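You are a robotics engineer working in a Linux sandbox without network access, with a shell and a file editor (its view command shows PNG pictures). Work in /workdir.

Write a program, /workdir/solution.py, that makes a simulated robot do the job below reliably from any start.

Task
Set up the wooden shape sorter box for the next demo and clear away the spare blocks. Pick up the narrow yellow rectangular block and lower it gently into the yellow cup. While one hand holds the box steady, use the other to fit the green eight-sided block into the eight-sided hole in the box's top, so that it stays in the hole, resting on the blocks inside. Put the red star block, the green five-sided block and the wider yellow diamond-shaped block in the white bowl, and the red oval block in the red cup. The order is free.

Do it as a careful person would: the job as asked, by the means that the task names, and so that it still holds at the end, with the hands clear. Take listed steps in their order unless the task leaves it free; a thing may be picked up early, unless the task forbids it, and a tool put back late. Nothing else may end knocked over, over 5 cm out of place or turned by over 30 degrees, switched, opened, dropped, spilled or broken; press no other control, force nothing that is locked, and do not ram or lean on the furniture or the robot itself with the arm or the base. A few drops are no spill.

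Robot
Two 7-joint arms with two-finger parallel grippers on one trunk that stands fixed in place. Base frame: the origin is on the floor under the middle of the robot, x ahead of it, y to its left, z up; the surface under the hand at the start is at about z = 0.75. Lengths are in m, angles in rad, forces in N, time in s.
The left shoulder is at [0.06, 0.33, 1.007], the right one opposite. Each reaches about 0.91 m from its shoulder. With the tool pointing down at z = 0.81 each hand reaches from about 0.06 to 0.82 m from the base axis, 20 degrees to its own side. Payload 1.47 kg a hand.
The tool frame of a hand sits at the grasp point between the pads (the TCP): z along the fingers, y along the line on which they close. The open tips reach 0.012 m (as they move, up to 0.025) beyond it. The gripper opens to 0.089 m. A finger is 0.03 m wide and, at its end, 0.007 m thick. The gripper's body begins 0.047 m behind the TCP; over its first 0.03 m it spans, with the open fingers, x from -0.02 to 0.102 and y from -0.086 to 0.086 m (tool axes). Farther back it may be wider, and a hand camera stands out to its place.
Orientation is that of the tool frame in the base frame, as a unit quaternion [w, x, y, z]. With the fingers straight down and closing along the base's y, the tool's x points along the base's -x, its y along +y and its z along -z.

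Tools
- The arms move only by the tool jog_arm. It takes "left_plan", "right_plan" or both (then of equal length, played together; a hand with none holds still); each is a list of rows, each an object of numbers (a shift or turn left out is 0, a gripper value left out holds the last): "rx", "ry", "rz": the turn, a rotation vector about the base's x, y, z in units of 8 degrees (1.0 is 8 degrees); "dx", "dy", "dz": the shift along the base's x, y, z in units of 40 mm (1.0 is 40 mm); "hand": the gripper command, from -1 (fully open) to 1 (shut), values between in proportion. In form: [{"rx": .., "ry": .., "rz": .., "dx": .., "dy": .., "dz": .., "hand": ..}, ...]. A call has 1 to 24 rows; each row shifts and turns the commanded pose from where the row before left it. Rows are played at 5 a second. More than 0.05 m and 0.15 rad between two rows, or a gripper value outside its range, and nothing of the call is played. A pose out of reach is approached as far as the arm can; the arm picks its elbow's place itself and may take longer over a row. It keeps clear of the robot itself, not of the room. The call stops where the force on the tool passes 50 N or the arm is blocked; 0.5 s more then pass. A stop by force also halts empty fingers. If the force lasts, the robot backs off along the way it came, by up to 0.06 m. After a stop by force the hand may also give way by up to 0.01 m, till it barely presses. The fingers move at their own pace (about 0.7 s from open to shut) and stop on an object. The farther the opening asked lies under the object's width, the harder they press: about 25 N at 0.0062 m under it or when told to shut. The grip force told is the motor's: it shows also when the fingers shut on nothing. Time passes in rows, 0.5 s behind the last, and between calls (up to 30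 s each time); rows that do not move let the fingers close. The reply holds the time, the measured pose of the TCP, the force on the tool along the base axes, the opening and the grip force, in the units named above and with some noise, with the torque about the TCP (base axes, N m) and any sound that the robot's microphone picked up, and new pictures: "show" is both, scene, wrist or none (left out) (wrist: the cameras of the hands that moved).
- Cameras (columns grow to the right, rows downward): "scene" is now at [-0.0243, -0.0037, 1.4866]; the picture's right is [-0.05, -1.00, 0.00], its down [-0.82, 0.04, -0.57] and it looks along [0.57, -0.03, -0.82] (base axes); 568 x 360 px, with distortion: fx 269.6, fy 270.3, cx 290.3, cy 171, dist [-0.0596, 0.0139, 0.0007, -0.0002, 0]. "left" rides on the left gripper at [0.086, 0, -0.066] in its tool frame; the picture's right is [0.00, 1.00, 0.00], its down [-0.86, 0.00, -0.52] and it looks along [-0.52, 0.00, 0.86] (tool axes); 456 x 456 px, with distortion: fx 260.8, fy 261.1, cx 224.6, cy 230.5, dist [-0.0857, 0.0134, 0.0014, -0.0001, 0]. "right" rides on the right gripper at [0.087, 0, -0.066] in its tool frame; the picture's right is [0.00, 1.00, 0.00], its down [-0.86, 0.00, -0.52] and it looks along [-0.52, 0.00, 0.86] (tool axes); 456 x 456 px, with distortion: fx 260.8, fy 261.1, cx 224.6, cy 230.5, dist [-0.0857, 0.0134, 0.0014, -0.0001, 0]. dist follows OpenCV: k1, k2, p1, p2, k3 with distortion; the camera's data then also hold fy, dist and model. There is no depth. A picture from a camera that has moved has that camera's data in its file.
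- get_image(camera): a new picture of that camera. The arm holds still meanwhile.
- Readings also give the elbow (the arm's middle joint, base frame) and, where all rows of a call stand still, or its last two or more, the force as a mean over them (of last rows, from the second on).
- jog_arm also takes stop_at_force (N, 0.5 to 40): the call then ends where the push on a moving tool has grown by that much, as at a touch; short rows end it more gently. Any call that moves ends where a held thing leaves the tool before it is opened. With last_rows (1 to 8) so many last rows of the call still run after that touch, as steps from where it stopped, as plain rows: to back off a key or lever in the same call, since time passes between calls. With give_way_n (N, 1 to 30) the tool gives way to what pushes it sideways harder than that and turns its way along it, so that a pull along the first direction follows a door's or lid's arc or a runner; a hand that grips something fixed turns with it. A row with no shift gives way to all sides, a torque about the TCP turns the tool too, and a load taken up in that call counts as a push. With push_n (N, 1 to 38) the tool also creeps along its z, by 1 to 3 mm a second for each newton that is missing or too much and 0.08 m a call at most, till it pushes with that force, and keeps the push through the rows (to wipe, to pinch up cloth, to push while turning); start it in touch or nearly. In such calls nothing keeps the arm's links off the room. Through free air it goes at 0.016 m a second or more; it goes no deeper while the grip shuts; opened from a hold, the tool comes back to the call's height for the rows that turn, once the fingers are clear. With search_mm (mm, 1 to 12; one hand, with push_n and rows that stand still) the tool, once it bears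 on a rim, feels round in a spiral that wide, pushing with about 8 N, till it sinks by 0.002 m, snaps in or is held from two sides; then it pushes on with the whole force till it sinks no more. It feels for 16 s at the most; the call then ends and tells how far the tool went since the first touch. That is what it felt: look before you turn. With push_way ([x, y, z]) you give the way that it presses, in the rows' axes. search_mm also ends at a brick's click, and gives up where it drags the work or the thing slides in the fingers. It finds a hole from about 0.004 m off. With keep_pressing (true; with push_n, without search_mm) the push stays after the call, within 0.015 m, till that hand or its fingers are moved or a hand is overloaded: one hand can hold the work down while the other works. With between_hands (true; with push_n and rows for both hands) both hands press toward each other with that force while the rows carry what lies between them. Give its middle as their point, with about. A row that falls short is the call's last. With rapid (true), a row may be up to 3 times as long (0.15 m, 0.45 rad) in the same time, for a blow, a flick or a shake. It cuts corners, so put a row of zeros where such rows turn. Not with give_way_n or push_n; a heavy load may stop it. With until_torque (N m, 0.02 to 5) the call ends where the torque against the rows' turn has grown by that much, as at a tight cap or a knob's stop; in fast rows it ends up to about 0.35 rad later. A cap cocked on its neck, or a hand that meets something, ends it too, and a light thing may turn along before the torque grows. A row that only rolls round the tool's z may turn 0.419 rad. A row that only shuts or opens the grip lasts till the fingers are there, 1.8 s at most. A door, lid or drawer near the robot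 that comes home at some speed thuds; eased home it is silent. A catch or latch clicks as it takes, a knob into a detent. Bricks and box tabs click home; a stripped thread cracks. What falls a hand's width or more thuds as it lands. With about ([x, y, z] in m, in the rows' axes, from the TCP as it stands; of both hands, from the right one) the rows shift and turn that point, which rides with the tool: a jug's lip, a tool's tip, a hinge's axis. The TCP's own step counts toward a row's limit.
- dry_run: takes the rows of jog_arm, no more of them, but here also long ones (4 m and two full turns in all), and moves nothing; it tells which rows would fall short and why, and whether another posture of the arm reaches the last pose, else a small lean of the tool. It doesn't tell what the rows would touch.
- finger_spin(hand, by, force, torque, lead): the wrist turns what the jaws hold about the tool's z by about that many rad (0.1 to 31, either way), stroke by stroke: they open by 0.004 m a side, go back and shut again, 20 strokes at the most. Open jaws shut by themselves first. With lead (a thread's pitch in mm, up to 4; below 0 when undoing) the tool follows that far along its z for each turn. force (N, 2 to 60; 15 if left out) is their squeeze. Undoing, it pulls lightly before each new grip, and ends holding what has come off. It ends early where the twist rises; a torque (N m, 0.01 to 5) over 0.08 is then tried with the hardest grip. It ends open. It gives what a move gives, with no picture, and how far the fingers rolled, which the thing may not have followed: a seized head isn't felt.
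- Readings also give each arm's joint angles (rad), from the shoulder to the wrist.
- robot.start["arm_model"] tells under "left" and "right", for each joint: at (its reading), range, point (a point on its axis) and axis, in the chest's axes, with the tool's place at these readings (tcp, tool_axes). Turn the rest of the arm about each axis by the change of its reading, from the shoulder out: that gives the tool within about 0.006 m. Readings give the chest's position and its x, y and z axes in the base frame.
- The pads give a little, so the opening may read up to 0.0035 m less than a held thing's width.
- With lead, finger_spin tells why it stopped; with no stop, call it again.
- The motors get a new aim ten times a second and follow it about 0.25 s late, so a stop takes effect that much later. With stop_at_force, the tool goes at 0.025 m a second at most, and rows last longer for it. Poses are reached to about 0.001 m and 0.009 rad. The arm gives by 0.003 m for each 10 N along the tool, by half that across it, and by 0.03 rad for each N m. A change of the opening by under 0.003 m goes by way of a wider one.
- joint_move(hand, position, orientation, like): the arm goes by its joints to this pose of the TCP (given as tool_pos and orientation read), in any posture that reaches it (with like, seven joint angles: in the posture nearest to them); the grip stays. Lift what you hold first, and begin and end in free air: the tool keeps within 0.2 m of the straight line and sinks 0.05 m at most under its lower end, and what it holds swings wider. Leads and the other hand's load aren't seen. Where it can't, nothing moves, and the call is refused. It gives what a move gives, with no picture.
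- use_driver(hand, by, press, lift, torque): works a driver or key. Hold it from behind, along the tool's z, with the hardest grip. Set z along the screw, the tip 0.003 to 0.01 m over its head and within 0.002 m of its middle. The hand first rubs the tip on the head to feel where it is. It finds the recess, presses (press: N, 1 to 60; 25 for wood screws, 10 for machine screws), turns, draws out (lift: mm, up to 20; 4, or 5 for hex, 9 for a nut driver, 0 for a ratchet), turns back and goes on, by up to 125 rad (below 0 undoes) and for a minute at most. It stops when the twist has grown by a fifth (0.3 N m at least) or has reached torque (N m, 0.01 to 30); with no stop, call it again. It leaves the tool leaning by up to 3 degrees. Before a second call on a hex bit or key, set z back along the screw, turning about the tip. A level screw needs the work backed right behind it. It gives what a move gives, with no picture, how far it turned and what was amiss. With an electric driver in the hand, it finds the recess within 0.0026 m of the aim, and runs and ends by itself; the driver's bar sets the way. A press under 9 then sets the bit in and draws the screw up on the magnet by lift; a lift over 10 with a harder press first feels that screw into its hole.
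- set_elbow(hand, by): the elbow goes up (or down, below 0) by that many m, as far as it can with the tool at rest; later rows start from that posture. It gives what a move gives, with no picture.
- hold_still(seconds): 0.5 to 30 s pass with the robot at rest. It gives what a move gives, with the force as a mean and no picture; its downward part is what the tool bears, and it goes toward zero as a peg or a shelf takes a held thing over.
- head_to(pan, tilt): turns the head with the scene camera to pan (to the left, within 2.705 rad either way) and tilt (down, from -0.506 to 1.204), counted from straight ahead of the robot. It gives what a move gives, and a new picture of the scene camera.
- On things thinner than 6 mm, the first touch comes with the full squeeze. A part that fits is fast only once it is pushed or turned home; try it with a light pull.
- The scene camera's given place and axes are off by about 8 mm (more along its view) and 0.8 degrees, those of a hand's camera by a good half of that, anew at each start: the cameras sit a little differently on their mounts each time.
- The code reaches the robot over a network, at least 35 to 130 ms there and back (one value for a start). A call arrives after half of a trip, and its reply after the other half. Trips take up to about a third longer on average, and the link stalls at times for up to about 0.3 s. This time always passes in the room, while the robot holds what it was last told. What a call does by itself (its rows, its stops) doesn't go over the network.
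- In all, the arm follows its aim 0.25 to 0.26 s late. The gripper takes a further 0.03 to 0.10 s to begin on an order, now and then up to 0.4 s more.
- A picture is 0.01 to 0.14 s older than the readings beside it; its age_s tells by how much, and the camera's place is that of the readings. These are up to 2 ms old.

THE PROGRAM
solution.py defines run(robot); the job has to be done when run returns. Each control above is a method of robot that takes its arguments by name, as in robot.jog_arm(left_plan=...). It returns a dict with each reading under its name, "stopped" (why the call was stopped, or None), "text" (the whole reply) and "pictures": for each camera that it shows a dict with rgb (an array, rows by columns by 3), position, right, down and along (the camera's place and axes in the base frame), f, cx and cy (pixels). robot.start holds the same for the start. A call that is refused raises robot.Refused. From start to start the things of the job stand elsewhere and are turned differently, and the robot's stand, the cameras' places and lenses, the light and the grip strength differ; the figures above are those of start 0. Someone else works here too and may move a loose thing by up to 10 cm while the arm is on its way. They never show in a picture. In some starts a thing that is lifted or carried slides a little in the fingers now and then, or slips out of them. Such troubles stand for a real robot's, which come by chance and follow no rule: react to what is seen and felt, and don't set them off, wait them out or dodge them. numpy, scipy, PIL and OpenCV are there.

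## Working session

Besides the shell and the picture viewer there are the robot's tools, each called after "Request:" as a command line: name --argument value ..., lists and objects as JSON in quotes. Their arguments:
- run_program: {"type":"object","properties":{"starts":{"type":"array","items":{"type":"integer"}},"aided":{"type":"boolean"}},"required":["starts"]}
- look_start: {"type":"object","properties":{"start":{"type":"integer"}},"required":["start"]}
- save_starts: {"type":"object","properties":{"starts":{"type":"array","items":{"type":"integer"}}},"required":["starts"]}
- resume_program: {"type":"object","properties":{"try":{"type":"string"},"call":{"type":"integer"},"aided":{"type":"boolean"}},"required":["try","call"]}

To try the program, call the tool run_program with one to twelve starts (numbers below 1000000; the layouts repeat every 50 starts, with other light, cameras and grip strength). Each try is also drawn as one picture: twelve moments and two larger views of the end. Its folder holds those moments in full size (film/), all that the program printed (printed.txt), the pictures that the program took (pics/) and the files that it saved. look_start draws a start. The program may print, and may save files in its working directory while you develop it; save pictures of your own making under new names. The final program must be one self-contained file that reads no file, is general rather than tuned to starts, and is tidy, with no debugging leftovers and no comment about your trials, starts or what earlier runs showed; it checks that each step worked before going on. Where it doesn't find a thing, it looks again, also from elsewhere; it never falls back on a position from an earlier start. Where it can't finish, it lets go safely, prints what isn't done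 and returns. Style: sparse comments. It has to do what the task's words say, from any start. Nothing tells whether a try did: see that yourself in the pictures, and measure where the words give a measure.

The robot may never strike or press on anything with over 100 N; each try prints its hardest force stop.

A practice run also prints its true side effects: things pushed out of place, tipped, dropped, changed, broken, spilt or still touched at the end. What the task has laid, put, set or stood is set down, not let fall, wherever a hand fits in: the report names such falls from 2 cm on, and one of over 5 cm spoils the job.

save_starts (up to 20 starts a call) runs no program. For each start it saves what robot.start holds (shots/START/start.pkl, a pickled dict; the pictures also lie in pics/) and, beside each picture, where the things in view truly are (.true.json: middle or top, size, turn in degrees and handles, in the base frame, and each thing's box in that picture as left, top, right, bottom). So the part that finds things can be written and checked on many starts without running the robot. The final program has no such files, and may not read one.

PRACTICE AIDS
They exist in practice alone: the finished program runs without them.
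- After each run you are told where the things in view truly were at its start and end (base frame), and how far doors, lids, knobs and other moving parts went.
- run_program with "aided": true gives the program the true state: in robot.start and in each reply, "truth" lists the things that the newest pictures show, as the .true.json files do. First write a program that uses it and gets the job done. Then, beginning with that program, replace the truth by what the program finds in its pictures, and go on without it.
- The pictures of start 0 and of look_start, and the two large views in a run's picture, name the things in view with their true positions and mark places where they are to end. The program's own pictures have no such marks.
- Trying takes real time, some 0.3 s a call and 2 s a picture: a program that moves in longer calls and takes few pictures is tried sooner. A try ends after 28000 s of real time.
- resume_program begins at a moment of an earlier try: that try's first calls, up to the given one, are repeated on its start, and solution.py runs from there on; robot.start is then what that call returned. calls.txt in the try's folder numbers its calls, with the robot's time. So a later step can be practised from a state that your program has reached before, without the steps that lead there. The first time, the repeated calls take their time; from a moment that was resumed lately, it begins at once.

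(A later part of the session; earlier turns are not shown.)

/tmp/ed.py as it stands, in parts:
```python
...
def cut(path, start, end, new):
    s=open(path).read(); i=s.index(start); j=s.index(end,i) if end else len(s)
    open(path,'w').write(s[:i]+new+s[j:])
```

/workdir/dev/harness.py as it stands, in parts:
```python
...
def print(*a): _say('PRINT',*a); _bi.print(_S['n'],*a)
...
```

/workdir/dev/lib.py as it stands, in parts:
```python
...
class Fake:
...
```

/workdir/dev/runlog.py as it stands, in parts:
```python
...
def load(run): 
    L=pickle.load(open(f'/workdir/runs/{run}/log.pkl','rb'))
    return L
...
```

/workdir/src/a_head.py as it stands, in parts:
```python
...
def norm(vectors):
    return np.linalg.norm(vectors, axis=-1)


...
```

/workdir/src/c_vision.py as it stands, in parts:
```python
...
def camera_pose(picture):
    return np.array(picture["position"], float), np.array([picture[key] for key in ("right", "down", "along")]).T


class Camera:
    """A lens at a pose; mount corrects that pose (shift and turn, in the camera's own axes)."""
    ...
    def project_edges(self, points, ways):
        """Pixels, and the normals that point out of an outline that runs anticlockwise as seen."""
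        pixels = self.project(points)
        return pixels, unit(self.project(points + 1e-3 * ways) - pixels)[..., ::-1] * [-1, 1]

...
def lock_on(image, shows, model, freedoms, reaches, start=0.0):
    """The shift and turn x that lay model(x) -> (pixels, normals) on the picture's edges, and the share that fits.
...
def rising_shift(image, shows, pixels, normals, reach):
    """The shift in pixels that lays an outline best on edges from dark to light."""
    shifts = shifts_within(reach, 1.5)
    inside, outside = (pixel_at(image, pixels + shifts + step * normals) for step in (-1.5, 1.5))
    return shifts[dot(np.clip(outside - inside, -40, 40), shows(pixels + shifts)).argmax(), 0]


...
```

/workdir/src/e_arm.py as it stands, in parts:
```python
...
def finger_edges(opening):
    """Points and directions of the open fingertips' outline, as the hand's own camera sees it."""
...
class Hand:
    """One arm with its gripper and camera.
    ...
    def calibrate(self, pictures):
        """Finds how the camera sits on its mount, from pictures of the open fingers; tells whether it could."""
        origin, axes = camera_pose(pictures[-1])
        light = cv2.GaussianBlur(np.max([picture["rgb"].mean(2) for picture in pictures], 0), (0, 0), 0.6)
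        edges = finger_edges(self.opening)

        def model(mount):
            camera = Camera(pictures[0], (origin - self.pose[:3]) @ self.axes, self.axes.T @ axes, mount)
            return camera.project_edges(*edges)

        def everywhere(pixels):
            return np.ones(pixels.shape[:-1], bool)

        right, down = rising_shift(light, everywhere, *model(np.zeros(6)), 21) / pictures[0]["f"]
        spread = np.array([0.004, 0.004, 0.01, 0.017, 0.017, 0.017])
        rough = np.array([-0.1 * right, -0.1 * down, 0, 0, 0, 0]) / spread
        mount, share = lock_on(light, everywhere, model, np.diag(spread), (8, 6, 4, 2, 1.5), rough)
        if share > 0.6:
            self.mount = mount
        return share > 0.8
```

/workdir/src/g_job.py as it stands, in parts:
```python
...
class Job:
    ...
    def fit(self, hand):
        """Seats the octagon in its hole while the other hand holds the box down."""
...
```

```bash
cd /workdir && cat dev/harness.py dev/runlog.py dev/lib.py dev/sum.sh dev/show.sh dev/ed.py build.sh; ls runs; ls dev
```

```text
# ======== dev harness
import pickle as _pk, time as _time, traceback as _tb, builtins as _bi, zlib as _zl
_LOG=[]; _TXT=open('log.txt','w'); _T={}; _S={'n':0,'t':0}
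np.set_printoptions(precision=3,suppress=True,linewidth=200)
def _say(*a): _bi.print(f"[{_S['n']} t{_S['t']:.0f} c{_time.process_time():.0f}]",*a,file=_TXT,flush=True)
def print(*a): _say('PRINT',*a); _bi.print(_S['n'],*a)
def _pack(t): return None if t is None else (t.name,t.centre,t.axes,t.score,t.spread)
class _Robot:
    def __init__(s,r): s.r=r; s.start=r.start; s.Refused=r.Refused; s.note(r.start)
    def note(s,rep):
        _S['t']=rep.get('time',_S['t'])
        if rep.get('truth'):
            _S['truth']={t['name']+('_top' if 'top' in t else ''):t for t in rep['truth']}; _T.update(_S['truth'])
    def __getattr__(s,name):
        def call(**k):
            _S['n']+=1; rep=getattr(s.r,name)(**k); s.note(rep)
            h='left' if 'left_plan' in k or k.get('hand')=='left' else 'right'
            o={a:b for a,b in k.items() if not a.endswith('_plan')}; rows=k.get(h+'_plan',[])
            if h+'_tool_pos' in rep: _say('   ',name,h[0],len(rows),o or '',rows[0] if rows and 'hand' in rows[0] else '','pos',rep[h+'_tool_pos'],'f',rep[h+'_ft_force'],'w',rep[h+'_opening'],rep[h+'_grip_force'],'J',np.round(rep[h+'_joint angles'],1),'el',rep[h+'_elbow'][2],('STOP '+str(rep['stopped'])) if rep.get('stopped') else '')
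            extra=[l for l in rep.get('text','').split('\n') if l and not l.startswith(('left_','right_','time','chest','head','truth')) and 'joints allow' not in l]
            if extra and not k.get('show') or any('sound' in l or 'heard' in l for l in extra): _say('      text:',' / '.join(extra)[:400])
            return rep
        return call
_TN={'box':'shape sorter box','yellow cup':'cup yellow_top','red cup':'cup red_top','bowl':'bowl_top'}
def _desc(t):
    o=f'{t.name} {np.round(t.centre,3)} {"" if t.upright else "LYING "}s{t.score:.2f} sp{t.spread*1000:.0f}'
    tr=_S.get('truth',{}).get(_TN.get(t.name,t.name+' block'))
    if tr:
        c=np.array(tr.get('centre',tr.get('top')),float)
        if t.name in('star','pentagon'): c-=about_z(np.radians(tr['yaw']))[:,1]*.002
        e=(t.centre-c)*1000; p=t.shape.period or 2*np.pi
        o+=f" ERR {np.round(e[:2] if 'top' in tr else e,1)}"+('' if 'top' in tr else f" {np.degrees(wrap(bearing(t.axes[:,0])-np.radians(tr['yaw']),p)):.0f} tilt {np.degrees(np.arccos(min(1,abs(t.axes[2,2])))):.0f}/{tr.get('tilt')}")
    return o
def _wrap(cls,name,fn):
    old=getattr(cls,name); setattr(cls,name,lambda *a,**k: fn(old,*a,**k))
def _init(old,v,picture,mount,parts=()):
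    old(v,picture,mount,parts); v.pic,v.mount=picture,mount
_wrap(View,'__init__',_init)
def _see(old,w,v):
    before=dict(w.things); done=dict(w.done); old(w,v)
    for n in SHAPES:
        if w.things.get(n) is not before.get(n): _say('  see',len(_LOG),_desc(w.things[n]) if n in w.things else n+' LOST')
    pic=dict(v.pic); pic['rgb']=cv2.imencode('.png',pic['rgb'])[1]
    _LOG.append(dict(n=_S['n'],pic=pic,mount=v.mount,hands=np.packbits(v.hands),before=[_pack(t) for t in before.values()],after=[_pack(t) for t in w.things.values()],done=[_pack(t) for t in done.values()],held=w.held,inhand=_S.pop('inhand',None),truth=_S.get('truth'),all=dict(_T)))
_wrap(World,'see',_see)
_fit_held=fit_held
def fit_held(view,block,tool):
    f=_fit_held(view,block,tool); _S['inhand']=(_pack(block),_pack(f),tool)
    _say('  fit ',len(_LOG),'s%.2f'%f.score,'moved',np.round((f.centre-block.centre)@tool*1000,1),np.round(Rotation.from_matrix(f.axes@block.axes.T).as_rotvec(degrees=True)@tool,1)); return f
def _regard(old,h,v,level=None):
    old(h,v,level); _say('  held',_desc(h.carried()),h.seeming*1000)
_wrap(Hand,'regard',_regard)
def _step(name):
    def f(old,j,*a,**k):
        _say('==',name,[x for x in a if isinstance(x,str)]); return old(j,*a,**k)
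    return f
for _n in('survey','transfer','pick','set_down','fit','press','push_home','regroup','finish'): _wrap(Job,_n,_step(_n))
def _travel(old,j,h,goal,*a):
    _say(' travel',h.side,np.array(goal)); return old(j,h,goal,*a)
_wrap(Job,'travel',_travel)
def _cal(old,h,p):
    r=old(h,p); _say(' calibrate',h.side,r,h.mount*1000); return r
_wrap(Hand,'calibrate',_cal)
def _grasp(old,p,b,goal):
    g=old(p,b,goal); _say(' grasp',b.name,*((g.hand.side,g.pose,'cost',round(g.cost,1),'direct',g.direct,'w',round(g.width,4)) if g else ['NONE'])); return g
_wrap(Planner,'grasp',_grasp)
def _lower(old,h,pose,*a):
    r=old(h,pose,*a); _say(' lower',a,r,'miss',np.round((h.pose-pose)*1000,1)); return r
_wrap(Hand,'lower',_lower)
def _fig(old,w,v,name):
    r=old(w,v,name); _say(' in_goal',len(_LOG)-1,_desc(r) if r else name+' NOT SEEN'); return r
_wrap(World,'find_in_goal',_fig)
def _st(old,p,F,H):
    r=old(p,F,H)
    if isinstance(F,list): _say(' steadying',*((r.fitting.pose,r.pose,round(r.cost,1)) if r else ['NONE']))
    return r
_wrap(Planner,'steadying',_st)
def _slip(old,j,h,cup):
    global refine
    rf=refine
    def r2(v,t,*a):
        f=rf(v,t,*a); _say(' slip_out z%.3f s%.2f'%(t.centre[2],f.score),np.round((f.centre-t.centre)*1000,1))
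        if t is cup:
            pic=dict(v.pic); pic['rgb']=cv2.imencode('.png',pic['rgb'])[1]
            _LOG.append(dict(n=_S['n'],pic=pic,mount=v.mount,hands=np.packbits(v.hands),before=[_pack(t)],after=[_pack(f)],done=[],held=None,inhand=None,truth=_S.get('truth'),all=dict(_T)))
        return f
    refine=r2
    try: old(j,h,cup)
    finally: refine=rf
_wrap(Job,'slip_out',_slip)
_run=run
def run(robot):
    try: _run(_Robot(robot))
    except Exception: print(_tb.format_exc()[-700:])
    _say('END'); _pk.dump(_LOG,open('log.pkl','wb'))
from lib import *
def load(run): 
    L=pickle.load(open(f'/workdir/runs/{run}/log.pkl','rb'))
    return L
def view_of(e):
    pic=dict(e['pic']); pic['rgb']=cv2.imdecode(pic['rgb'],1)
    v=View(pic,e['mount']); h=np.unpackbits(e['hands'])[:v.light.size].reshape(v.light.shape)>0
    v.hands=v.blind=h; return v
def things(ps): return [Thing(*p) for p in ps if p]
def sheet(run,ids,out='/tmp/s.png',scale=1,cols=3,what='after',crop=None):
    L=load(run); ims=[]
    for i in ids:
        e=L[i]; v=view_of(e); ts=things(e[what]) if what else []
        if what and e['inhand']: ts+=things([e['inhand'][1]])
        im=draw(v,ts,scale)
        if crop: im=im[crop[1]*scale:crop[3]*scale,crop[0]*scale:crop[2]*scale].copy()
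        cv2.putText(im,f"{i} n{e['n']}",(5,15),0,0.5,(255,0,0),1); ims.append(im)
    while len(ims)%cols: ims.append(ims[0]*0)
    cv2.imwrite(out,np.vstack([np.hstack(ims[k:k+cols]) for k in range(0,len(ims),cols)]))
if __name__=='__main__':
    sheet(sys.argv[1],[int(x) for x in sys.argv[2:] if x.isdigit()],what=None if 'raw' in sys.argv else 'after')
import glob,sys,pickle,time,json
sys.path.insert(0,'/workdir/dev')
for f in sorted(glob.glob('/workdir/src/[a-y]_*.py')): exec(compile(open(f).read(),f,'exec'))
from data import logs
from grid import grid
from truth import truth
np.set_printoptions(precision=2,suppress=True,linewidth=170)
TN={'box':'shape sorter box','yellow cup':'cup yellow_top','red cup':'cup red_top','bowl':'bowl_top'}
def true_thing(T,n):
    t=T.get(TN.get(n,n+' block'))
    if t is None: return None
    if 'top' in t: return Thing.resting(n,np.array(t['top']))
    A=about_z(np.radians(t['yaw']))
    return Thing(n,np.array(t['centre'])-(A[:,1]*0.002 if n in('star','pentagon') else 0),A)
def draw(v,things,scale=1,im=None):
    if im is None: im=cv2.resize(v.rgb.astype(np.uint8)[...,::-1],None,fx=scale,fy=scale,interpolation=cv2.INTER_CUBIC).copy()
    for t in things:
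        if t is None: continue
        P,_,outer=v.edges_of(t); P=t.to_base(P)
        if outer is None: outer=np.ones(len(P),bool)
        for p,o in zip((v.project(P)+.5)*scale-.5,outer): cv2.circle(im,tuple((p*8).astype(int)),6,(255,0,255) if o else (255,128,0),-1,cv2.LINE_AA,3)
    return im
def mask_line(im,m,scale=1,col=(0,255,0)):
    for c in cv2.findContours(m.astype(np.uint8),cv2.RETR_LIST,cv2.CHAIN_APPROX_SIMPLE)[0]: cv2.polylines(im,[(c*scale).astype(np.int32)],True,col)
    return im
def err(a,b):
    e=(a.centre-b.centre)[:2]*1000
    p=a.shape.period or (2*np.pi if a.name=='box' else 0)
    return np.r_[e,np.degrees(wrap(bearing(a.axes[:,0])-bearing(b.axes[:,0]),p)) if p else 0]
class Fake:
    def __init__(s,start): s.start=start
    def jog_arm(s,**k): return s.start
def hand_at(e,h=None):
    return Hand(Fake(dict(e['state'],pictures={e['cam']:e['pic']})),h or e['cam'])
#!/bin/bash
# sum.sh prefix : the notable lines of each try
for d in /workdir/runs/$1_start*; do echo "# $(basename $d)"; grep -hE "PRINT|LOST|NOT SEEN|push_home|in_goal.*octagon|STOP .*(50|blocked|left the)" $d/log.txt | cut -c1-125 | head -${2:-12}
grep -h slip_out $d/log.txt | awk '{printf "%s ", $6} END{print ""}'
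python - $d/log.txt <<'P'
import re,sys
out=[]
for l in open(sys.argv[1]):
    m=re.search(r'\[(\d+) .*fit +(\d+) s([-\d.]+) moved \[(.*?)\] \[(.*?)\]',l)
    if m:
        a=[float(x) for x in m[4].split()]; b=[float(x) for x in m[5].split()]
        if max(map(abs,a))>3 or max(map(abs,b))>6 or float(m[3])<0.34: out.append(f'{m[1]}:s{m[3]} {a} {b}')
    m=re.search(r'\[(\d+) .*see (\d+) ([a-z ]+) \[.* sp(\d+) ERR \[(.*?)\]',l)
    if m and max(abs(float(x)) for x in m[5].split())>max(3,int(m[4])): out.append(f'see{m[2]} {m[3]} sp{m[4]} {m[5]}')
if out: print('  ',' | '.join(out[:8]))
P
done
#!/bin/bash
# show.sh run from to [all]
f=/workdir/runs/$1/log.txt
if [ "$4" = all ]; then awk -F'[][ ]' -v a=$2 -v b=$3 '$2>=a && $2<=b' $f | grep -v "jog_arm . 1 {'show" | cut -c1-${5:-175}
else awk -F'[][ ]' -v a=$2 -v b=$3 '$2>=a && $2<=b' $f | grep -v "^\[[0-9]* t[0-9]* c[0-9]*\]     " | cut -c1-150; fi
def sub(path, old, new, count=1):
    s=open(path).read()
    assert old in s, (path, old[:60])
    open(path,'w').write(s.replace(old,new,count))
def cut(path, start, end, new):
    s=open(path).read(); i=s.index(start); j=s.index(end,i) if end else len(s)
    open(path,'w').write(s[:i]+new+s[j:])
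#!/bin/bash
cd /workdir; cat src/[a-y]_*.py > solution.py
[ "$1" = dev ] && cat dev/harness.py >> solution.py
python -m py_compile solution.py && rm -rf __pycache__ && wc -l solution.py
003_start0
004_start1
004_start11
004_start13
004_start20
004_start25
004_start3
004_start32
004_start4
004_start7
004_start9
005_start0
006_start0
007_start0
008_start0
009_start0
009_start1
009_start2
009_start3
010_start1
010_start4
010_start5
010_start6
010_start7
010_start8
011_start4
012_start8
013_start4
014_start8
015_start4
016_start10
016_start11
016_start12
016_start13
016_start14
016_start4
016_start8
016_start9
ba.py
ba2.py
cam0.py
cands.pkl
col.py
collect.py
d1.py
data.py
ed.py
f1.py
f2.py
g.png
g2.png
grid.py
h1.py
harness.py
lib.py
m0.png
m16.png
m24.png
m32.png
m8.png
mont.py
mounts.pkl
obs.pkl
p1.py
p2.py
px.pkl
runlog.py
show.sh
sum.sh
t1.py
t2.py
t3.py
t4.py
t5.py
t6.py
t7.py
t8.py
top.py
truth.py
```

```bash
cd /workdir && ls runs/016_start11 | head; sed -n 1,60p runs/016_start11/log.txt | cut -c1-220
```

```text
calls.txt
film
film.png
log.pkl
log.txt
pics
printed.txt
solution.py
[0 t0 c1]  travel left [0.28 0.5  1.1  0.5  0.   0.  ]
[1 t6 c1]     jog_arm l 24   pos [0.2999, 0.4193, 1.1091] f [0.4, -0.3, -0.6] w 0.0888 0.1 J [-0.1 -0.7 -0.1  2.2 -0.1  1.6 -0.5] el 1.2614 
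[2 t8 c1]     jog_arm l 8   pos [0.281, 0.5007, 1.1001] f [1.0, -1.1, -1.0] w 0.0888 0.2 J [-0.4 -0.7 -0.2  2.2 -0.1  1.6 -0. ] el 1.266 
[2 t8 c1]  travel right [ 0.28 -0.5   1.1  -0.5   0.    0.  ]
[3 t13 c1]     jog_arm r 24   pos [0.2904, -0.439, 1.1642] f [0.6, 0.2, 0.8] w 0.0889 0.2 J [ 0.1 -0.7 -0.3  2.  -0.2  1.8 -0.4] el 1.259 
[4 t15 c1]     jog_arm r 9   pos [0.2786, -0.4979, 1.1011] f [-0.5, 0.1, -0.3] w 0.0889 0.1 J [-0.1 -0.7 -0.3  2.2 -0.2  1.6  0.1] el 1.2554 
[4 t15 c1] == survey []
[4 t15 c1]  travel left [0.42 0.22 1.12 0.   0.3  0.  ]
[5 t18 c1]     jog_arm l 11   pos [0.4202, 0.2199, 1.1193] f [0.3, 0.9, -0.3] w 0.0888 0.2 J [-0.1 -0.6  0.3  2.2  0.1  1.2  0.2] el 1.2804 
[6 t19 c1]     jog_arm l 1 {'show': 'wrist'}  pos [0.4201, 0.2202, 1.1193] f [0.2, 0.2, -0.4] w 0.0888 0.0 J [-0.1 -0.6  0.3  2.2  0.1  1.2  0.2] el 1.2804 
[6 t19 c1]  travel left [0.58 0.08 1.12 0.   0.3  0.  ]
[7 t21 c1]     jog_arm l 9   pos [0.5822, 0.0796, 1.1211] f [-0.9, 0.0, -0.3] w 0.0888 0.0 J [-0.   0.2  0.6  1.5 -0.3  1.2  0.6] el 1.2874 
[8 t22 c1]     jog_arm l 1 {'show': 'wrist'}  pos [0.5821, 0.0799, 1.1211] f [-0.4, 0.1, -1.3] w 0.0888 0.1 J [-0.1  0.2  0.6  1.5 -0.3  1.2  0.6] el 1.2913 
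[8 t22 c1]  travel left [0.58 0.08 1.1  0.   0.65 0.  ]
[9 t24 c1]     jog_arm l 6   pos [0.5787, 0.0794, 1.1007] f [0.3, 0.1, 0.3] w 0.0888 0.1 J [-0.1 -0.1  0.6  2.  -0.4  0.7  0.8] el 1.3026 
[10 t25 c1]     jog_arm l 1 {'show': 'wrist'}  pos [0.5788, 0.0793, 1.1008] f [-0.5, 0.0, 0.2] w 0.0888 0.0 J [-0.1 -0.1  0.6  2.  -0.4  0.7  0.8] el 1.3026 
[10 t25 c1]  calibrate left False [0. 0. 0. 0. 0. 0.]
[10 t25 c1]  travel left [0.33 0.05 1.05 0.   0.3  0.  ]
[11 t28 c2]     jog_arm l 11   pos [0.329, 0.0511, 1.0495] f [-0.3, 1.0, -0.1] w 0.0888 0.1 J [ 0.2 -0.6  0.6  2.3  0.1  1.1  0.7] el 1.276 
[12 t28 c2]     jog_arm l 1 {'show': 'wrist'}  pos [0.3293, 0.0512, 1.0499] f [0.0, 0.5, -0.4] w 0.0888 0.2 J [ 0.2 -0.6  0.6  2.3  0.1  1.1  0.7] el 1.276 
[12 t28 c2]  calibrate left False [0. 0. 0. 0. 0. 0.]
[12 t28 c2]  travel left [ 0.45  0.36  1.05 -0.5   0.3  -0.1 ]
[13 t32 c2]     jog_arm l 12   pos [0.4497, 0.3596, 1.0484] f [-0.4, 0.1, -0.6] w 0.0888 0.1 J [ 0.2 -0.6 -0.3  2.4 -0.   1.  -0.6] el 1.2818 
[14 t32 c2]     jog_arm l 1 {'show': 'wrist'}  pos [0.4497, 0.3597, 1.0484] f [0.2, -0.6, -0.2] w 0.0888 0.1 J [ 0.2 -0.6 -0.3  2.4 -0.   1.  -0.6] el 1.2818 
[14 t32 c2]  calibrate left False [0. 0. 0. 0. 0. 0.]
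[14 t32 c2]  travel left [ 0.7   0.12  1.05 -0.4   0.45 -0.1 ]
[15 t35 c2]     jog_arm l 12   pos [0.7012, 0.1186, 1.0523] f [0.0, -0.5, -0.8] w 0.0888 0.0 J [ 0.4  0.3 -0.   1.5 -0.1  0.8 -0. ] el 1.2654 
[16 t36 c2]     jog_arm l 1 {'show': 'wrist'}  pos [0.7011, 0.1189, 1.0523] f [0.0, -0.3, 1.0] w 0.0888 0.0 J [ 0.4  0.3 -0.   1.5 -0.1  0.8 -0.1] el 1.2658 
[16 t36 c2]  calibrate left False [0. 0. 0. 0. 0. 0.]
[16 t36 c2]  travel left [0.52 0.   1.03 0.   0.4  0.  ]
[17 t39 c2]     jog_arm l 9   pos [0.519, -0.0018, 1.0271] f [-0.3, 0.6, -0.2] w 0.0888 0.1 J [ 0.7  0.1  0.   1.9 -0.3  0.9  0.9] el 1.2939 
[18 t40 c2]     jog_arm l 1 {'show': 'wrist'}  pos [0.5192, -0.0008, 1.0272] f [0.1, -0.5, -0.1] w 0.0888 0.1 J [ 0.7  0.1  0.   1.9 -0.3  0.9  0.9] el 1.2968 
[18 t40 c2]  calibrate left False [0. 0. 0. 0. 0. 0.]
[18 t40 c8]   see 0 box [0.389 0.178 0.822] s0.79 sp8 ERR [-0.4  1.3  0.5] -1 tilt 0/0
[18 t40 c8]   see 0 yellow cup [ 0.635 -0.026  0.78 ] s0.99 sp10 ERR [ 2.7 -2. ]
[18 t40 c8]   see 0 rectangle [0.371 0.127 0.912] LYING s0.63 sp7 ERR [-3.1 -1.7 -1.5] 1 tilt 90/0
[18 t40 c8]   see 0 oval [ 0.519 -0.132  0.77 ] s0.86 sp11 ERR [ 1.4 -3.6  0. ] 1 tilt 0/0
[18 t40 c8]   see 0 diamond [ 0.347 -0.065  0.77 ] s0.64 sp11 ERR [-1.5 -1.   0. ] -1 tilt 0/0
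[18 t40 c8]   see 0 star [ 0.455 -0.032  0.77 ] s0.68 sp10 ERR [ 0.3 -1.5  0. ] 0 tilt 0/0
[18 t40 c8]   see 0 octagon [0.567 0.267 0.77 ] s0.90 sp9 ERR [3.1 2.3 0. ] 1 tilt 0/0
[18 t40 c9]   see 1 box [0.385 0.181 0.822] s0.89 sp10 ERR [-4.4  4.5  0.5] -1 tilt 0/0
[18 t40 c9]   see 1 yellow cup [ 0.633 -0.028  0.78 ] s0.93 sp9 ERR [ 0.5 -3.7]
[18 t40 c9]   see 1 rectangle [0.365 0.133 0.912] LYING s0.71 sp8 ERR [-9.2  4.2 -1.5] -2 tilt 90/0
[18 t40 c9]   see 1 oval [ 0.517 -0.129  0.77 ] s0.78 sp10 ERR [-1.2 -1.3  0. ] 1 tilt 0/0
[18 t40 c9]   see 1 diamond [ 0.345 -0.063  0.77 ] s0.71 sp11 ERR [-3.1  1.1  0. ] -0 tilt 0/0
[18 t40 c9]   see 1 star [ 0.452 -0.029  0.77 ] s0.59 sp10 ERR [-2.2  0.8  0. ] 1 tilt 0/0
[18 t40 c9]   see 1 pentagon [ 0.487 -0.213  0.77 ] s0.86 sp11 ERR [-1.9 -2.   0. ] -3 tilt 0/0
[18 t40 c9]   see 1 octagon [0.564 0.27  0.77 ] s0.74 sp10 ERR [0.4 5.4 0. ] -4 tilt 0/0
[18 t40 c10]   see 2 box [0.383 0.181 0.822] s0.74 sp9 ERR [-5.9  4.2  0.5] -1 tilt 0/0
[18 t40 c10]   see 2 yellow cup [ 0.632 -0.027  0.78 ] s0.93 sp9 ERR [-0.5 -2.9]
[18 t40 c10]   see 2 diamond [ 0.342 -0.063  0.77 ] s0.70 sp11 ERR [-5.5  1.2  0. ] -1 tilt 0/0
[18 t40 c10]   see 2 star [ 0.45  -0.029  0.77 ] s0.68 sp10 ERR [-4.1  1.5  0. ] 0 tilt 0/0
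[18 t40 c14]   see 3 box LOST
[18 t40 c14]   see 3 rectangle [0.339 0.186 0.77 ] s0.59 sp8 ERR [ -34.8   57.5 -143. ] -90 tilt 0/0
[18 t40 c14]   see 3 oval [ 0.522 -0.13   0.77 ] s0.71 sp9 ERR [ 3.5 -2.3  0. ] -2 tilt 0/0
[18 t40 c14]   see 3 diamond [ 0.348 -0.064  0.77 ] s0.81 sp8 ERR [ 0.4 -0.1  0. ] 0 tilt 0/0
[18 t40 c14]   see 3 star [ 0.456 -0.03   0.77 ] s0.60 sp8 ERR [ 2.3 -0.4  0. ] -0 tilt 0/0
[18 t40 c14]   see 3 pentagon [ 0.492 -0.215  0.77 ] s0.64 sp9 ERR [ 2.4 -3.6  0. ] 1 tilt 0/0
[18 t40 c14]   see 3 octagon [0.57 0.27 0.77] s0.83 sp9 ERR [5.8 5.4 0. ] -2 tilt 0/0
[18 t40 c16]   see 4 box [0.386 0.175 0.822] s0.62 sp7 ERR [-3.  -2.4  0.5] -1 tilt 0/0
```

```bash
cd /workdir && cat > dev/c1.py <<'E'
from runlog import *
L=load('016_start11')
pics=[]
for e in L[:7]:
    p=dict(e['pic']); p['rgb']=cv2.imdecode(p['rgb'],1); pics.append(p)
light=cv2.GaussianBlur(np.max([p['rgb'].mean(2) for p in pics],0),(0,0),0.6)
edges=finger_edges(0.0888)
# nominal camera in tool frame
o=np.array([0.086,0,-0.066]); 
S=pickle.load(open('/workdir/shots/11/start.pkl','rb'))
h=Hand(Fake(S),'left')
origin,axes=camera_pose(S['pictures']['left'])
cam=Camera(pics[0],(origin-h.pose[:3])@h.axes,h.axes.T@axes,np.zeros(6))
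px,n=cam.project_edges(*edges)
im=cv2.cvtColor(cv2.resize(light.astype(np.uint8),None,fx=2,fy=2),cv2.COLOR_GRAY2BGR)
for p in px: cv2.circle(im,tuple((p*2).astype(int)),1,(255,0,255),-1)
right,down=rising_shift(light,lambda p:np.ones(p.shape[:-1],bool),px,n,21)
print(right,down)
for p in px+[right,down]: cv2.circle(im,tuple((p*2).astype(int)),1,(0,255,0),-1)
cv2.imwrite('/tmp/s.png',im)
E
cd dev && OMP_NUM_THREADS=1 python c1.py
```

```text
7.5 7.5
```

View /tmp/s.png

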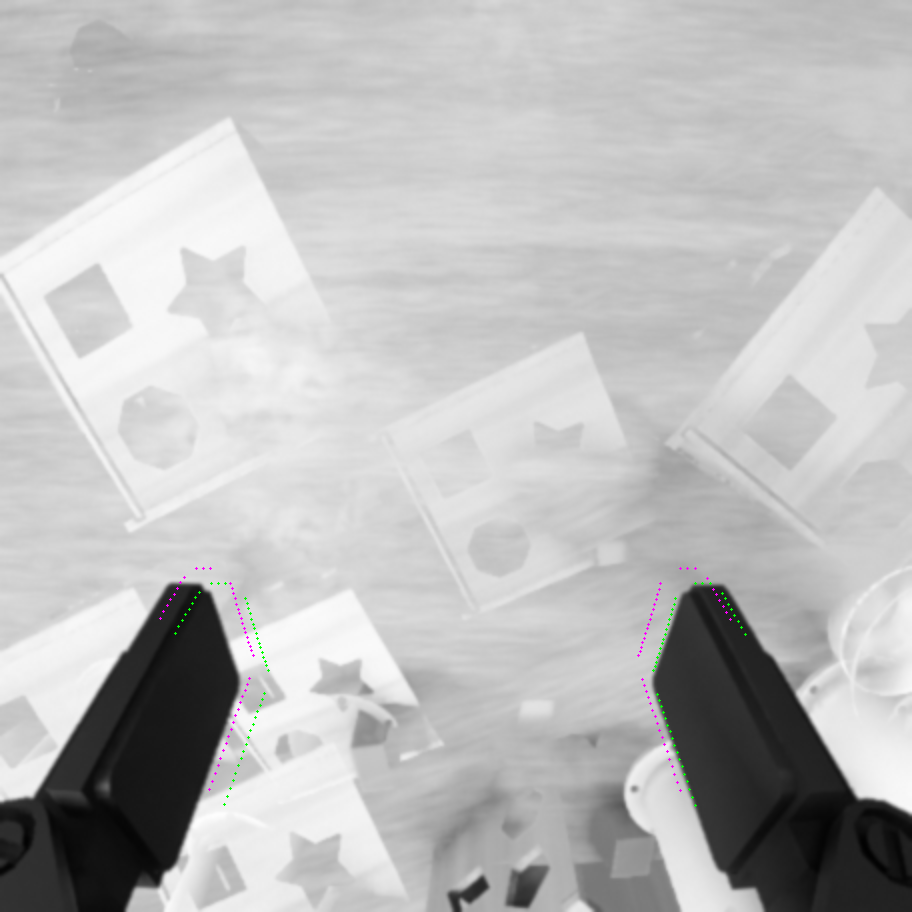

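```bash
cd /workdir && PYTHONPATH=dev python - <<'E'
from ed import *
cut('src/e_arm.py','        right, down = rising_shift(light, everywhere','        if share > 0.6:','''        spread, fits = np.array([0.004, 0.004, 0.01, 0.017, 0.017, 0.017]), []
        for depth, roll in itertools.product((0, -0.006, 0.006, -0.012, 0.012), (0, -0.025, 0.025)):
            rough = np.array([0, 0, depth, 0, 0, roll])
            rough[:2] = -0.1 * rising_shift(light, everywhere, *model(rough), 24) / pictures[0]["f"]
            fits.append(lock_on(light, everywhere, model, np.diag(spread), (8, 6, 4, 2, 1.5), rough / spread))
        mount, share = max(fits, key=lambda fit: fit[1])
''')
E
cat > dev/c2.py <<'E'
from runlog import *
import os
S=pickle.load(open('/workdir/shots/11/start.pkl','rb'))
for run in sorted(os.listdir('/workdir/runs')):
    if run[:3] not in('009','010','016') or not os.path.exists(f'/workdir/runs/{run}/log.pkl'): continue
    L=load(run); n=int(run.split('start')[1]); S=pickle.load(open(f'/workdir/shots/{n}/start.pkl','rb'))
    ns=sorted({e['n'] for e in L})[:2]
    for side,k in zip(('left','right'),ns):
        es=[e for e in L if e['n']==k][:3]
        pics=[dict(e['pic'],rgb=cv2.imdecode(e['pic']['rgb'],1)) for e in es]
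        h=Hand(Fake(S),side)
        last=dict(S['pictures'][side]); last['rgb']=pics[0]['rgb']
        t=time.time(); ok=h.calibrate(pics+[last])
        print(run,side,ok,h.mount*1000,(h.mount-es[0]['mount'])*1000,round(time.time()-t,1))
E
cd dev && OMP_NUM_THREADS=1 python c2.py
```

```text
009_start0 left True [ 2.14 -2.51  5.43 10.63  4.1   2.28] [ 0.48 -1.67 -0.8  -1.   -2.09 -0.88] 0.8
009_start0 right True [ 2.58  4.68 -4.27 -0.27 -3.38 -2.07] [ 1.34 -0.93 -0.53  0.3  -2.17 -1.5 ] 0.8
009_start1 left True [-3.42  0.42  0.84 -9.41  5.18  4.85] [-1.49 -0.58  0.1  -2.56  1.53 -0.88] 0.5
009_start1 right True [-0.13 -2.83  4.17 -1.5   0.35  9.4 ] [-0.66 -0.96 -0.43  1.87  2.07  1.54] 0.4
009_start2 left True [ 3.64  1.74 -4.48  2.74  9.26 -4.6 ] [-1.02  0.85  0.58 -1.42 -1.29 -1.21] 0.4
009_start2 right True [-2.7   0.5   3.96 -3.6   1.12 -0.33] [-1.86  0.1   0.23 -1.3  -0.63 -0.32] 0.4
009_start3 left True [-2.54 -3.39 -8.66 11.13 -0.31  6.8 ] [ 0.86 -0.61 -0.21 -0.13 -0.96  0.26] 0.4
009_start3 right True [ 4.76 -1.15 -3.04 -3.05  3.54 -3.39] [ 1.38 -0.24 -0.1  -0.72 -0.67 -3.22] 0.4
010_start1 left True [-3.17  0.65  0.69 -7.34  3.82  6.05] [-1.35 -0.61  0.01  0.88  0.62  0.18] 0.4
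010_start1 right True [-0.07 -2.82  4.15 -1.32 -0.05  9.61] [-0.84 -0.91 -0.19  1.55  1.73 -0.14] 0.5
010_start4 left True [ -1.84   6.14   5.23 -10.94   1.95  -2.49] [ 0.47  1.96  0.45 -1.42 -2.24 -1.14] 0.5
010_start4 right True [-2.18 -3.33 -1.44  9.2   3.5   3.77] [-0.54  1.65  0.95 -0.83 -3.4  -1.32] 0.5
010_start5 left True [ 1.55 -3.62  4.71  0.11  5.95 -6.6 ] [-1.54  0.34  0.57 -1.55 -3.39 -1.92] 0.5
010_start5 right True [-0.85 -0.71  7.28 -5.1   2.05 -0.71] [-1.27 -0.18  0.01  1.36 -1.82 -2.61] 0.5
010_start6 left True [-1.29 -3.47 -0.88  1.76 -3.29 -1.6 ] [-0.71  1.02  0.54 -0.44  1.02  0.02] 0.6
010_start6 right True [-2.08 -2.45  2.37  7.28 -1.07  2.34] [-1.17  0.97  0.19 -0.06  0.11  0.03] 0.5
010_start7 left True [-2.62 -1.92 -2.78  3.4   2.64 -4.09] [ 1.09 -0.55 -0.06 -1.69  0.95 -1.56] 0.6
010_start7 right True [-6.35  0.65 -3.88 -2.58 -2.16  1.38] [ 1.37 -0.46 -0.18 -1.15  0.71 -0.24] 0.6
010_start8 left True [-1.39  0.34 -0.12  4.1   4.07  6.21] [-0.98 -0.29  0.33  1.47  0.8   0.5 ] 0.6
010_start8 right True [-0.32 -4.22  5.08  8.75 -6.68 -5.04] [-1.16 -0.57 -0.39  1.49  0.02 -0.8 ] 0.6
016_start10 left True [ 3.98  3.05 -3.41 -0.94  5.05  0.8 ] [-0.07  1.63  0.28 -3.64 -1.41 -0.14] 0.6
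016_start10 right True [-3.17  0.38 -0.77  2.62 -3.87 -2.27] [-1.37  0.8   0.42 -3.61 -1.68  0.39] 0.6
016_start11 left True [-0.69 -0.97  8.44  0.43  5.18 -2.58] [-0.69 -0.97  8.44  0.43  5.18 -2.58] 0.6
016_start11 right True [-4.09  0.96 -5.41 -2.74 -4.52 -0.42] [-1.15 -0.11 -0.2   1.88 -0.98 -0.3 ] 0.4
016_start12 left True [ 3.95  5.35 -1.14 -6.    1.89  5.09] [1.12 0.89 0.21 0.78 3.2  1.16] 0.6
016_start12 right True [ 0.93 -1.05  2.07  9.89  0.27  7.29] [0.68 1.1  0.81 0.74 0.83 0.49] 0.5
016_start13 left True [-1.38  6.47 -1.53 -5.33  4.25 -3.83] [ 1.35 -0.08 -0.08  0.34 -0.58 -1.61] 0.5
016_start13 right True [-0.86  1.33 -7.52  0.05 -7.15 -5.8 ] [ 1.14 -0.16  0.25 -0.89  1.34 -0.09] 0.6
016_start14 left True [ 1.81  1.21  5.53 -3.48  1.88  3.15] [-0.6   1.56  0.17 -0.72 -0.62  0.31] 0.6
016_start14 right True [-0.18 -0.13  8.67 -5.59  0.41 -6.72] [-1.63  1.18  0.53 -1.33 -0.31 -0.15] 0.6
016_start4 left True [ -1.83   6.18   5.21 -10.57   1.9   -2.43] [ 0.54  1.75  0.42 -1.98 -2.09 -1.08] 0.7
016_start4 right True [-2.25 -3.3  -1.4   9.49  3.93  3.54] [-0.8   1.59  0.69 -1.76 -2.46 -1.26] 0.7
016_start8 left True [-1.41  0.4  -0.12  4.69  4.22  6.17] [-0.99 -0.45  0.36  0.31 -0.44 -0.39] 0.7
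016_start8 right True [-0.32 -4.16  5.04  9.36 -6.61 -5.03] [-1.03 -0.89 -0.3   2.39  0.76  1.25] 0.6
016_start9 left True [-1.22 -0.15  0.54  6.5   3.53  2.63] [-0.91  0.88  0.34  0.04 -0.8  -1.39] 0.5
016_start9 right True [ -3.78  -3.46  -4.86  -0.24  -2.52 -12.01] [-1.31 -0.19  0.09 -0.63 -0.48  0.6 ] 0.6
```

```bash
cd /workdir/dev && cat > j1.py <<'E'
import pickle,os,sys,json,numpy as np
for run in sorted(os.listdir('/workdir/runs')):
    if run[:3] not in sys.argv[1:] or not os.path.exists(f'/workdir/runs/{run}/log.pkl'): continue
    L=pickle.load(open(f'/workdir/runs/{run}/log.pkl','rb')); n=int(run.split('start')[1])
    prev={}
    for cam in('scene','left','right'):
        f=[x for x in os.listdir(f'/workdir/shots/{n}/pics') if cam in x and 'true' in x]
        if f:
            T=json.load(open(f'/workdir/shots/{n}/pics/{f[0]}')); T=T['things'] if isinstance(T,dict) else T
            for t in T: prev[t['name']+('_top' if 'top' in t else '')]=np.array(t.get('centre',t.get('top')))
    touched=set(); out=[]
    for e in L:
        if e['held']: touched.add(e['held']+' block')
        for k,t in (e['truth'] or {}).items():
            c=np.array(t.get('centre',t.get('top')))
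            if k in prev and k not in touched and np.linalg.norm(c-prev[k])>0.015: out.append(f"n{e['n']} {k} {np.round(c-prev[k],3)}")
            prev[k]=c
    print(run,out[:6])
E
python j1.py 009 010 016
```

```text
009_start0 ['n35 nesting cup [ 0.059  0.157 -0.001]', 'n51 nesting cup [-0.059 -0.157  0.001]', 'n61 nesting cup [ 0.059  0.157 -0.001]', 'n76 nesting cup [-0.059 -0.158  0.001]']
009_start1 ['n17 nesting cup [ 0.245  0.077 -0.001]', 'n57 nesting cup [-0.245 -0.078  0.001]', 'n223 nesting cup [ 0.246  0.079 -0.001]', 'n234 nesting cup [-0.246 -0.079  0.001]', 'n241 nesting cup [ 0.246  0.079 -0.001]', 'n248 nesting cup [-0.246 -0.079  0.001]']
009_start2 ['n62 nesting cup [-0.078 -0.337  0.001]', 'n77 nesting cup [ 0.078  0.337 -0.001]', 'n87 nesting cup [-0.078 -0.337  0.001]', 'n102 nesting cup [ 0.078  0.337 -0.001]', 'n112 nesting cup [-0.078 -0.337  0.001]', 'n169 nesting cup [ 0.078  0.337 -0.001]']
009_start3 ['n51 nesting cup [ 0.072  0.137 -0.001]', 'n74 nesting cup [-0.071 -0.137  0.001]', 'n78 nesting cup [ 0.071  0.137 -0.001]', 'n99 nesting cup [-0.071 -0.137  0.001]', 'n113 nesting cup [ 0.071  0.137 -0.001]', 'n123 nesting cup [-0.071 -0.137  0.001]']
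010_start1 ['n17 nesting cup [ 0.245  0.077 -0.001]', 'n60 nesting cup [-0.245 -0.077  0.001]']
010_start4 ['n33 nesting cup [-0.054 -0.251  0.001]', 'n42 cup yellow_top [-0.047 -0.022  0.148]', 'n42 nesting cup [0.003 0.227 0.146]', 'n44 cup yellow_top [0.001 0.001 0.101]', 'n44 nesting cup [-0.003 -0.227 -0.146]', 'n46 cup yellow_top [ 0.123  0.002 -0.001]']
010_start5 ['n30 nesting cup [-0.038  0.26  -0.001]', 'n38 nesting cup [ 0.038 -0.26   0.001]', 'n56 nesting cup [-0.038  0.26  -0.001]', 'n81 nesting cup [ 0.038 -0.26   0.001]', 'n156 nesting cup [-0.038  0.26  -0.001]']
010_start6 ['n56 nesting cup [-0.155 -0.304  0.001]', 'n71 nesting cup [ 0.155  0.305 -0.001]', 'n81 nesting cup [-0.155 -0.305  0.001]', 'n123 nesting cup [ 0.155  0.305 -0.001]', 'n134 nesting cup [-0.155 -0.305  0.001]', 'n162 nesting cup [ 0.155  0.305 -0.001]']
010_start7 ['n32 nesting cup [-0.003 -0.18   0.001]', 'n43 nesting cup [ 0.003  0.18  -0.001]', 'n84 nesting cup [-0.003 -0.18   0.001]', 'n156 nesting cup [ 0.003  0.18  -0.001]']
010_start8 ['n43 cup yellow_top [-0.058  0.025  0.147]', 'n43 nesting cup [-0.055  0.024  0.146]', 'n45 cup yellow_top [ 0.002 -0.001  0.101]', 'n45 nesting cup [ 0.    -0.001  0.102]', 'n49 cup yellow_top [-0.072  0.108 -0.001]', 'n49 nesting cup [-0.071  0.108 -0.001]']
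016_start10 ['n62 nesting cup [ 0.19  -0.47   0.001]', 'n79 nesting cup [-0.19   0.47  -0.001]', 'n89 nesting cup [ 0.19  -0.47   0.001]', 'n104 nesting cup [-0.19   0.47  -0.001]', 'n114 nesting cup [ 0.19  -0.47   0.001]', 'n131 nesting cup [-0.19   0.47  -0.001]']
016_start11 ['n25 nesting cup [-0.049 -0.422  0.001]', 'n38 rectangle block [-0.314  0.036 -0.848]', 'n38 shape sorter box [ 0.001 -0.049  0.   ]', 'n38 octagon hole_top [ 0.002 -0.044  0.   ]', 'n38 clover block [ 0.02  -0.114 -0.02 ]', 'n38 triangle block [ 0.001 -0.057  0.   ]']
016_start12 ['n16 nesting cup [-0.057 -0.25   0.001]', 'n31 nesting cup [ 0.057  0.25  -0.001]', 'n49 nesting cup [-0.057 -0.25   0.001]', 'n59 nesting cup [ 0.057  0.25  -0.001]', 'n101 nesting cup [-0.057 -0.25   0.001]', 'n133 nesting cup [ 0.057  0.25  -0.001]']
016_start13 ['n33 nesting cup [-0.14   0.021  0.001]', 'n71 nesting cup [ 0.14  -0.021 -0.001]', 'n111 nesting cup [-0.14   0.02   0.001]', 'n192 nesting cup [ 0.14  -0.02  -0.001]']
016_start14 ['n50 nesting cup [-0.109 -0.042 -0.001]', 'n69 nesting cup [0.117 0.052 0.001]', 'n71 nesting cup [-0.117 -0.052 -0.001]', 'n76 nesting cup [0.117 0.052 0.001]', 'n86 nesting cup [-0.117 -0.052 -0.001]', 'n125 nesting cup [0.117 0.052 0.001]']
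016_start4 ['n33 nesting cup [-0.054 -0.251  0.001]', 'n44 nesting cup [ 0.054  0.251 -0.001]', 'n71 nesting cup [-0.054 -0.25   0.001]', 'n101 nesting cup [ 0.054  0.25  -0.001]', 'n103 nesting cup [-0.054 -0.25   0.001]', 'n126 nesting cup [ 0.054  0.25  -0.001]']
016_start8 ['n77 nesting cup [-0.084 -0.265  0.001]', 'n163 nesting cup [ 0.084  0.265 -0.001]']
016_start9 ['n29 nesting cup [-0.065  0.095 -0.001]', 'n31 nesting cup [ 0.065 -0.095  0.001]', 'n39 nesting cup [-0.065  0.095 -0.001]', 'n47 nesting cup [ 0.065 -0.095  0.001]', 'n70 nesting cup [-0.065  0.095 -0.001]', 'n85 nesting cup [ 0.065 -0.094  0.001]']
```

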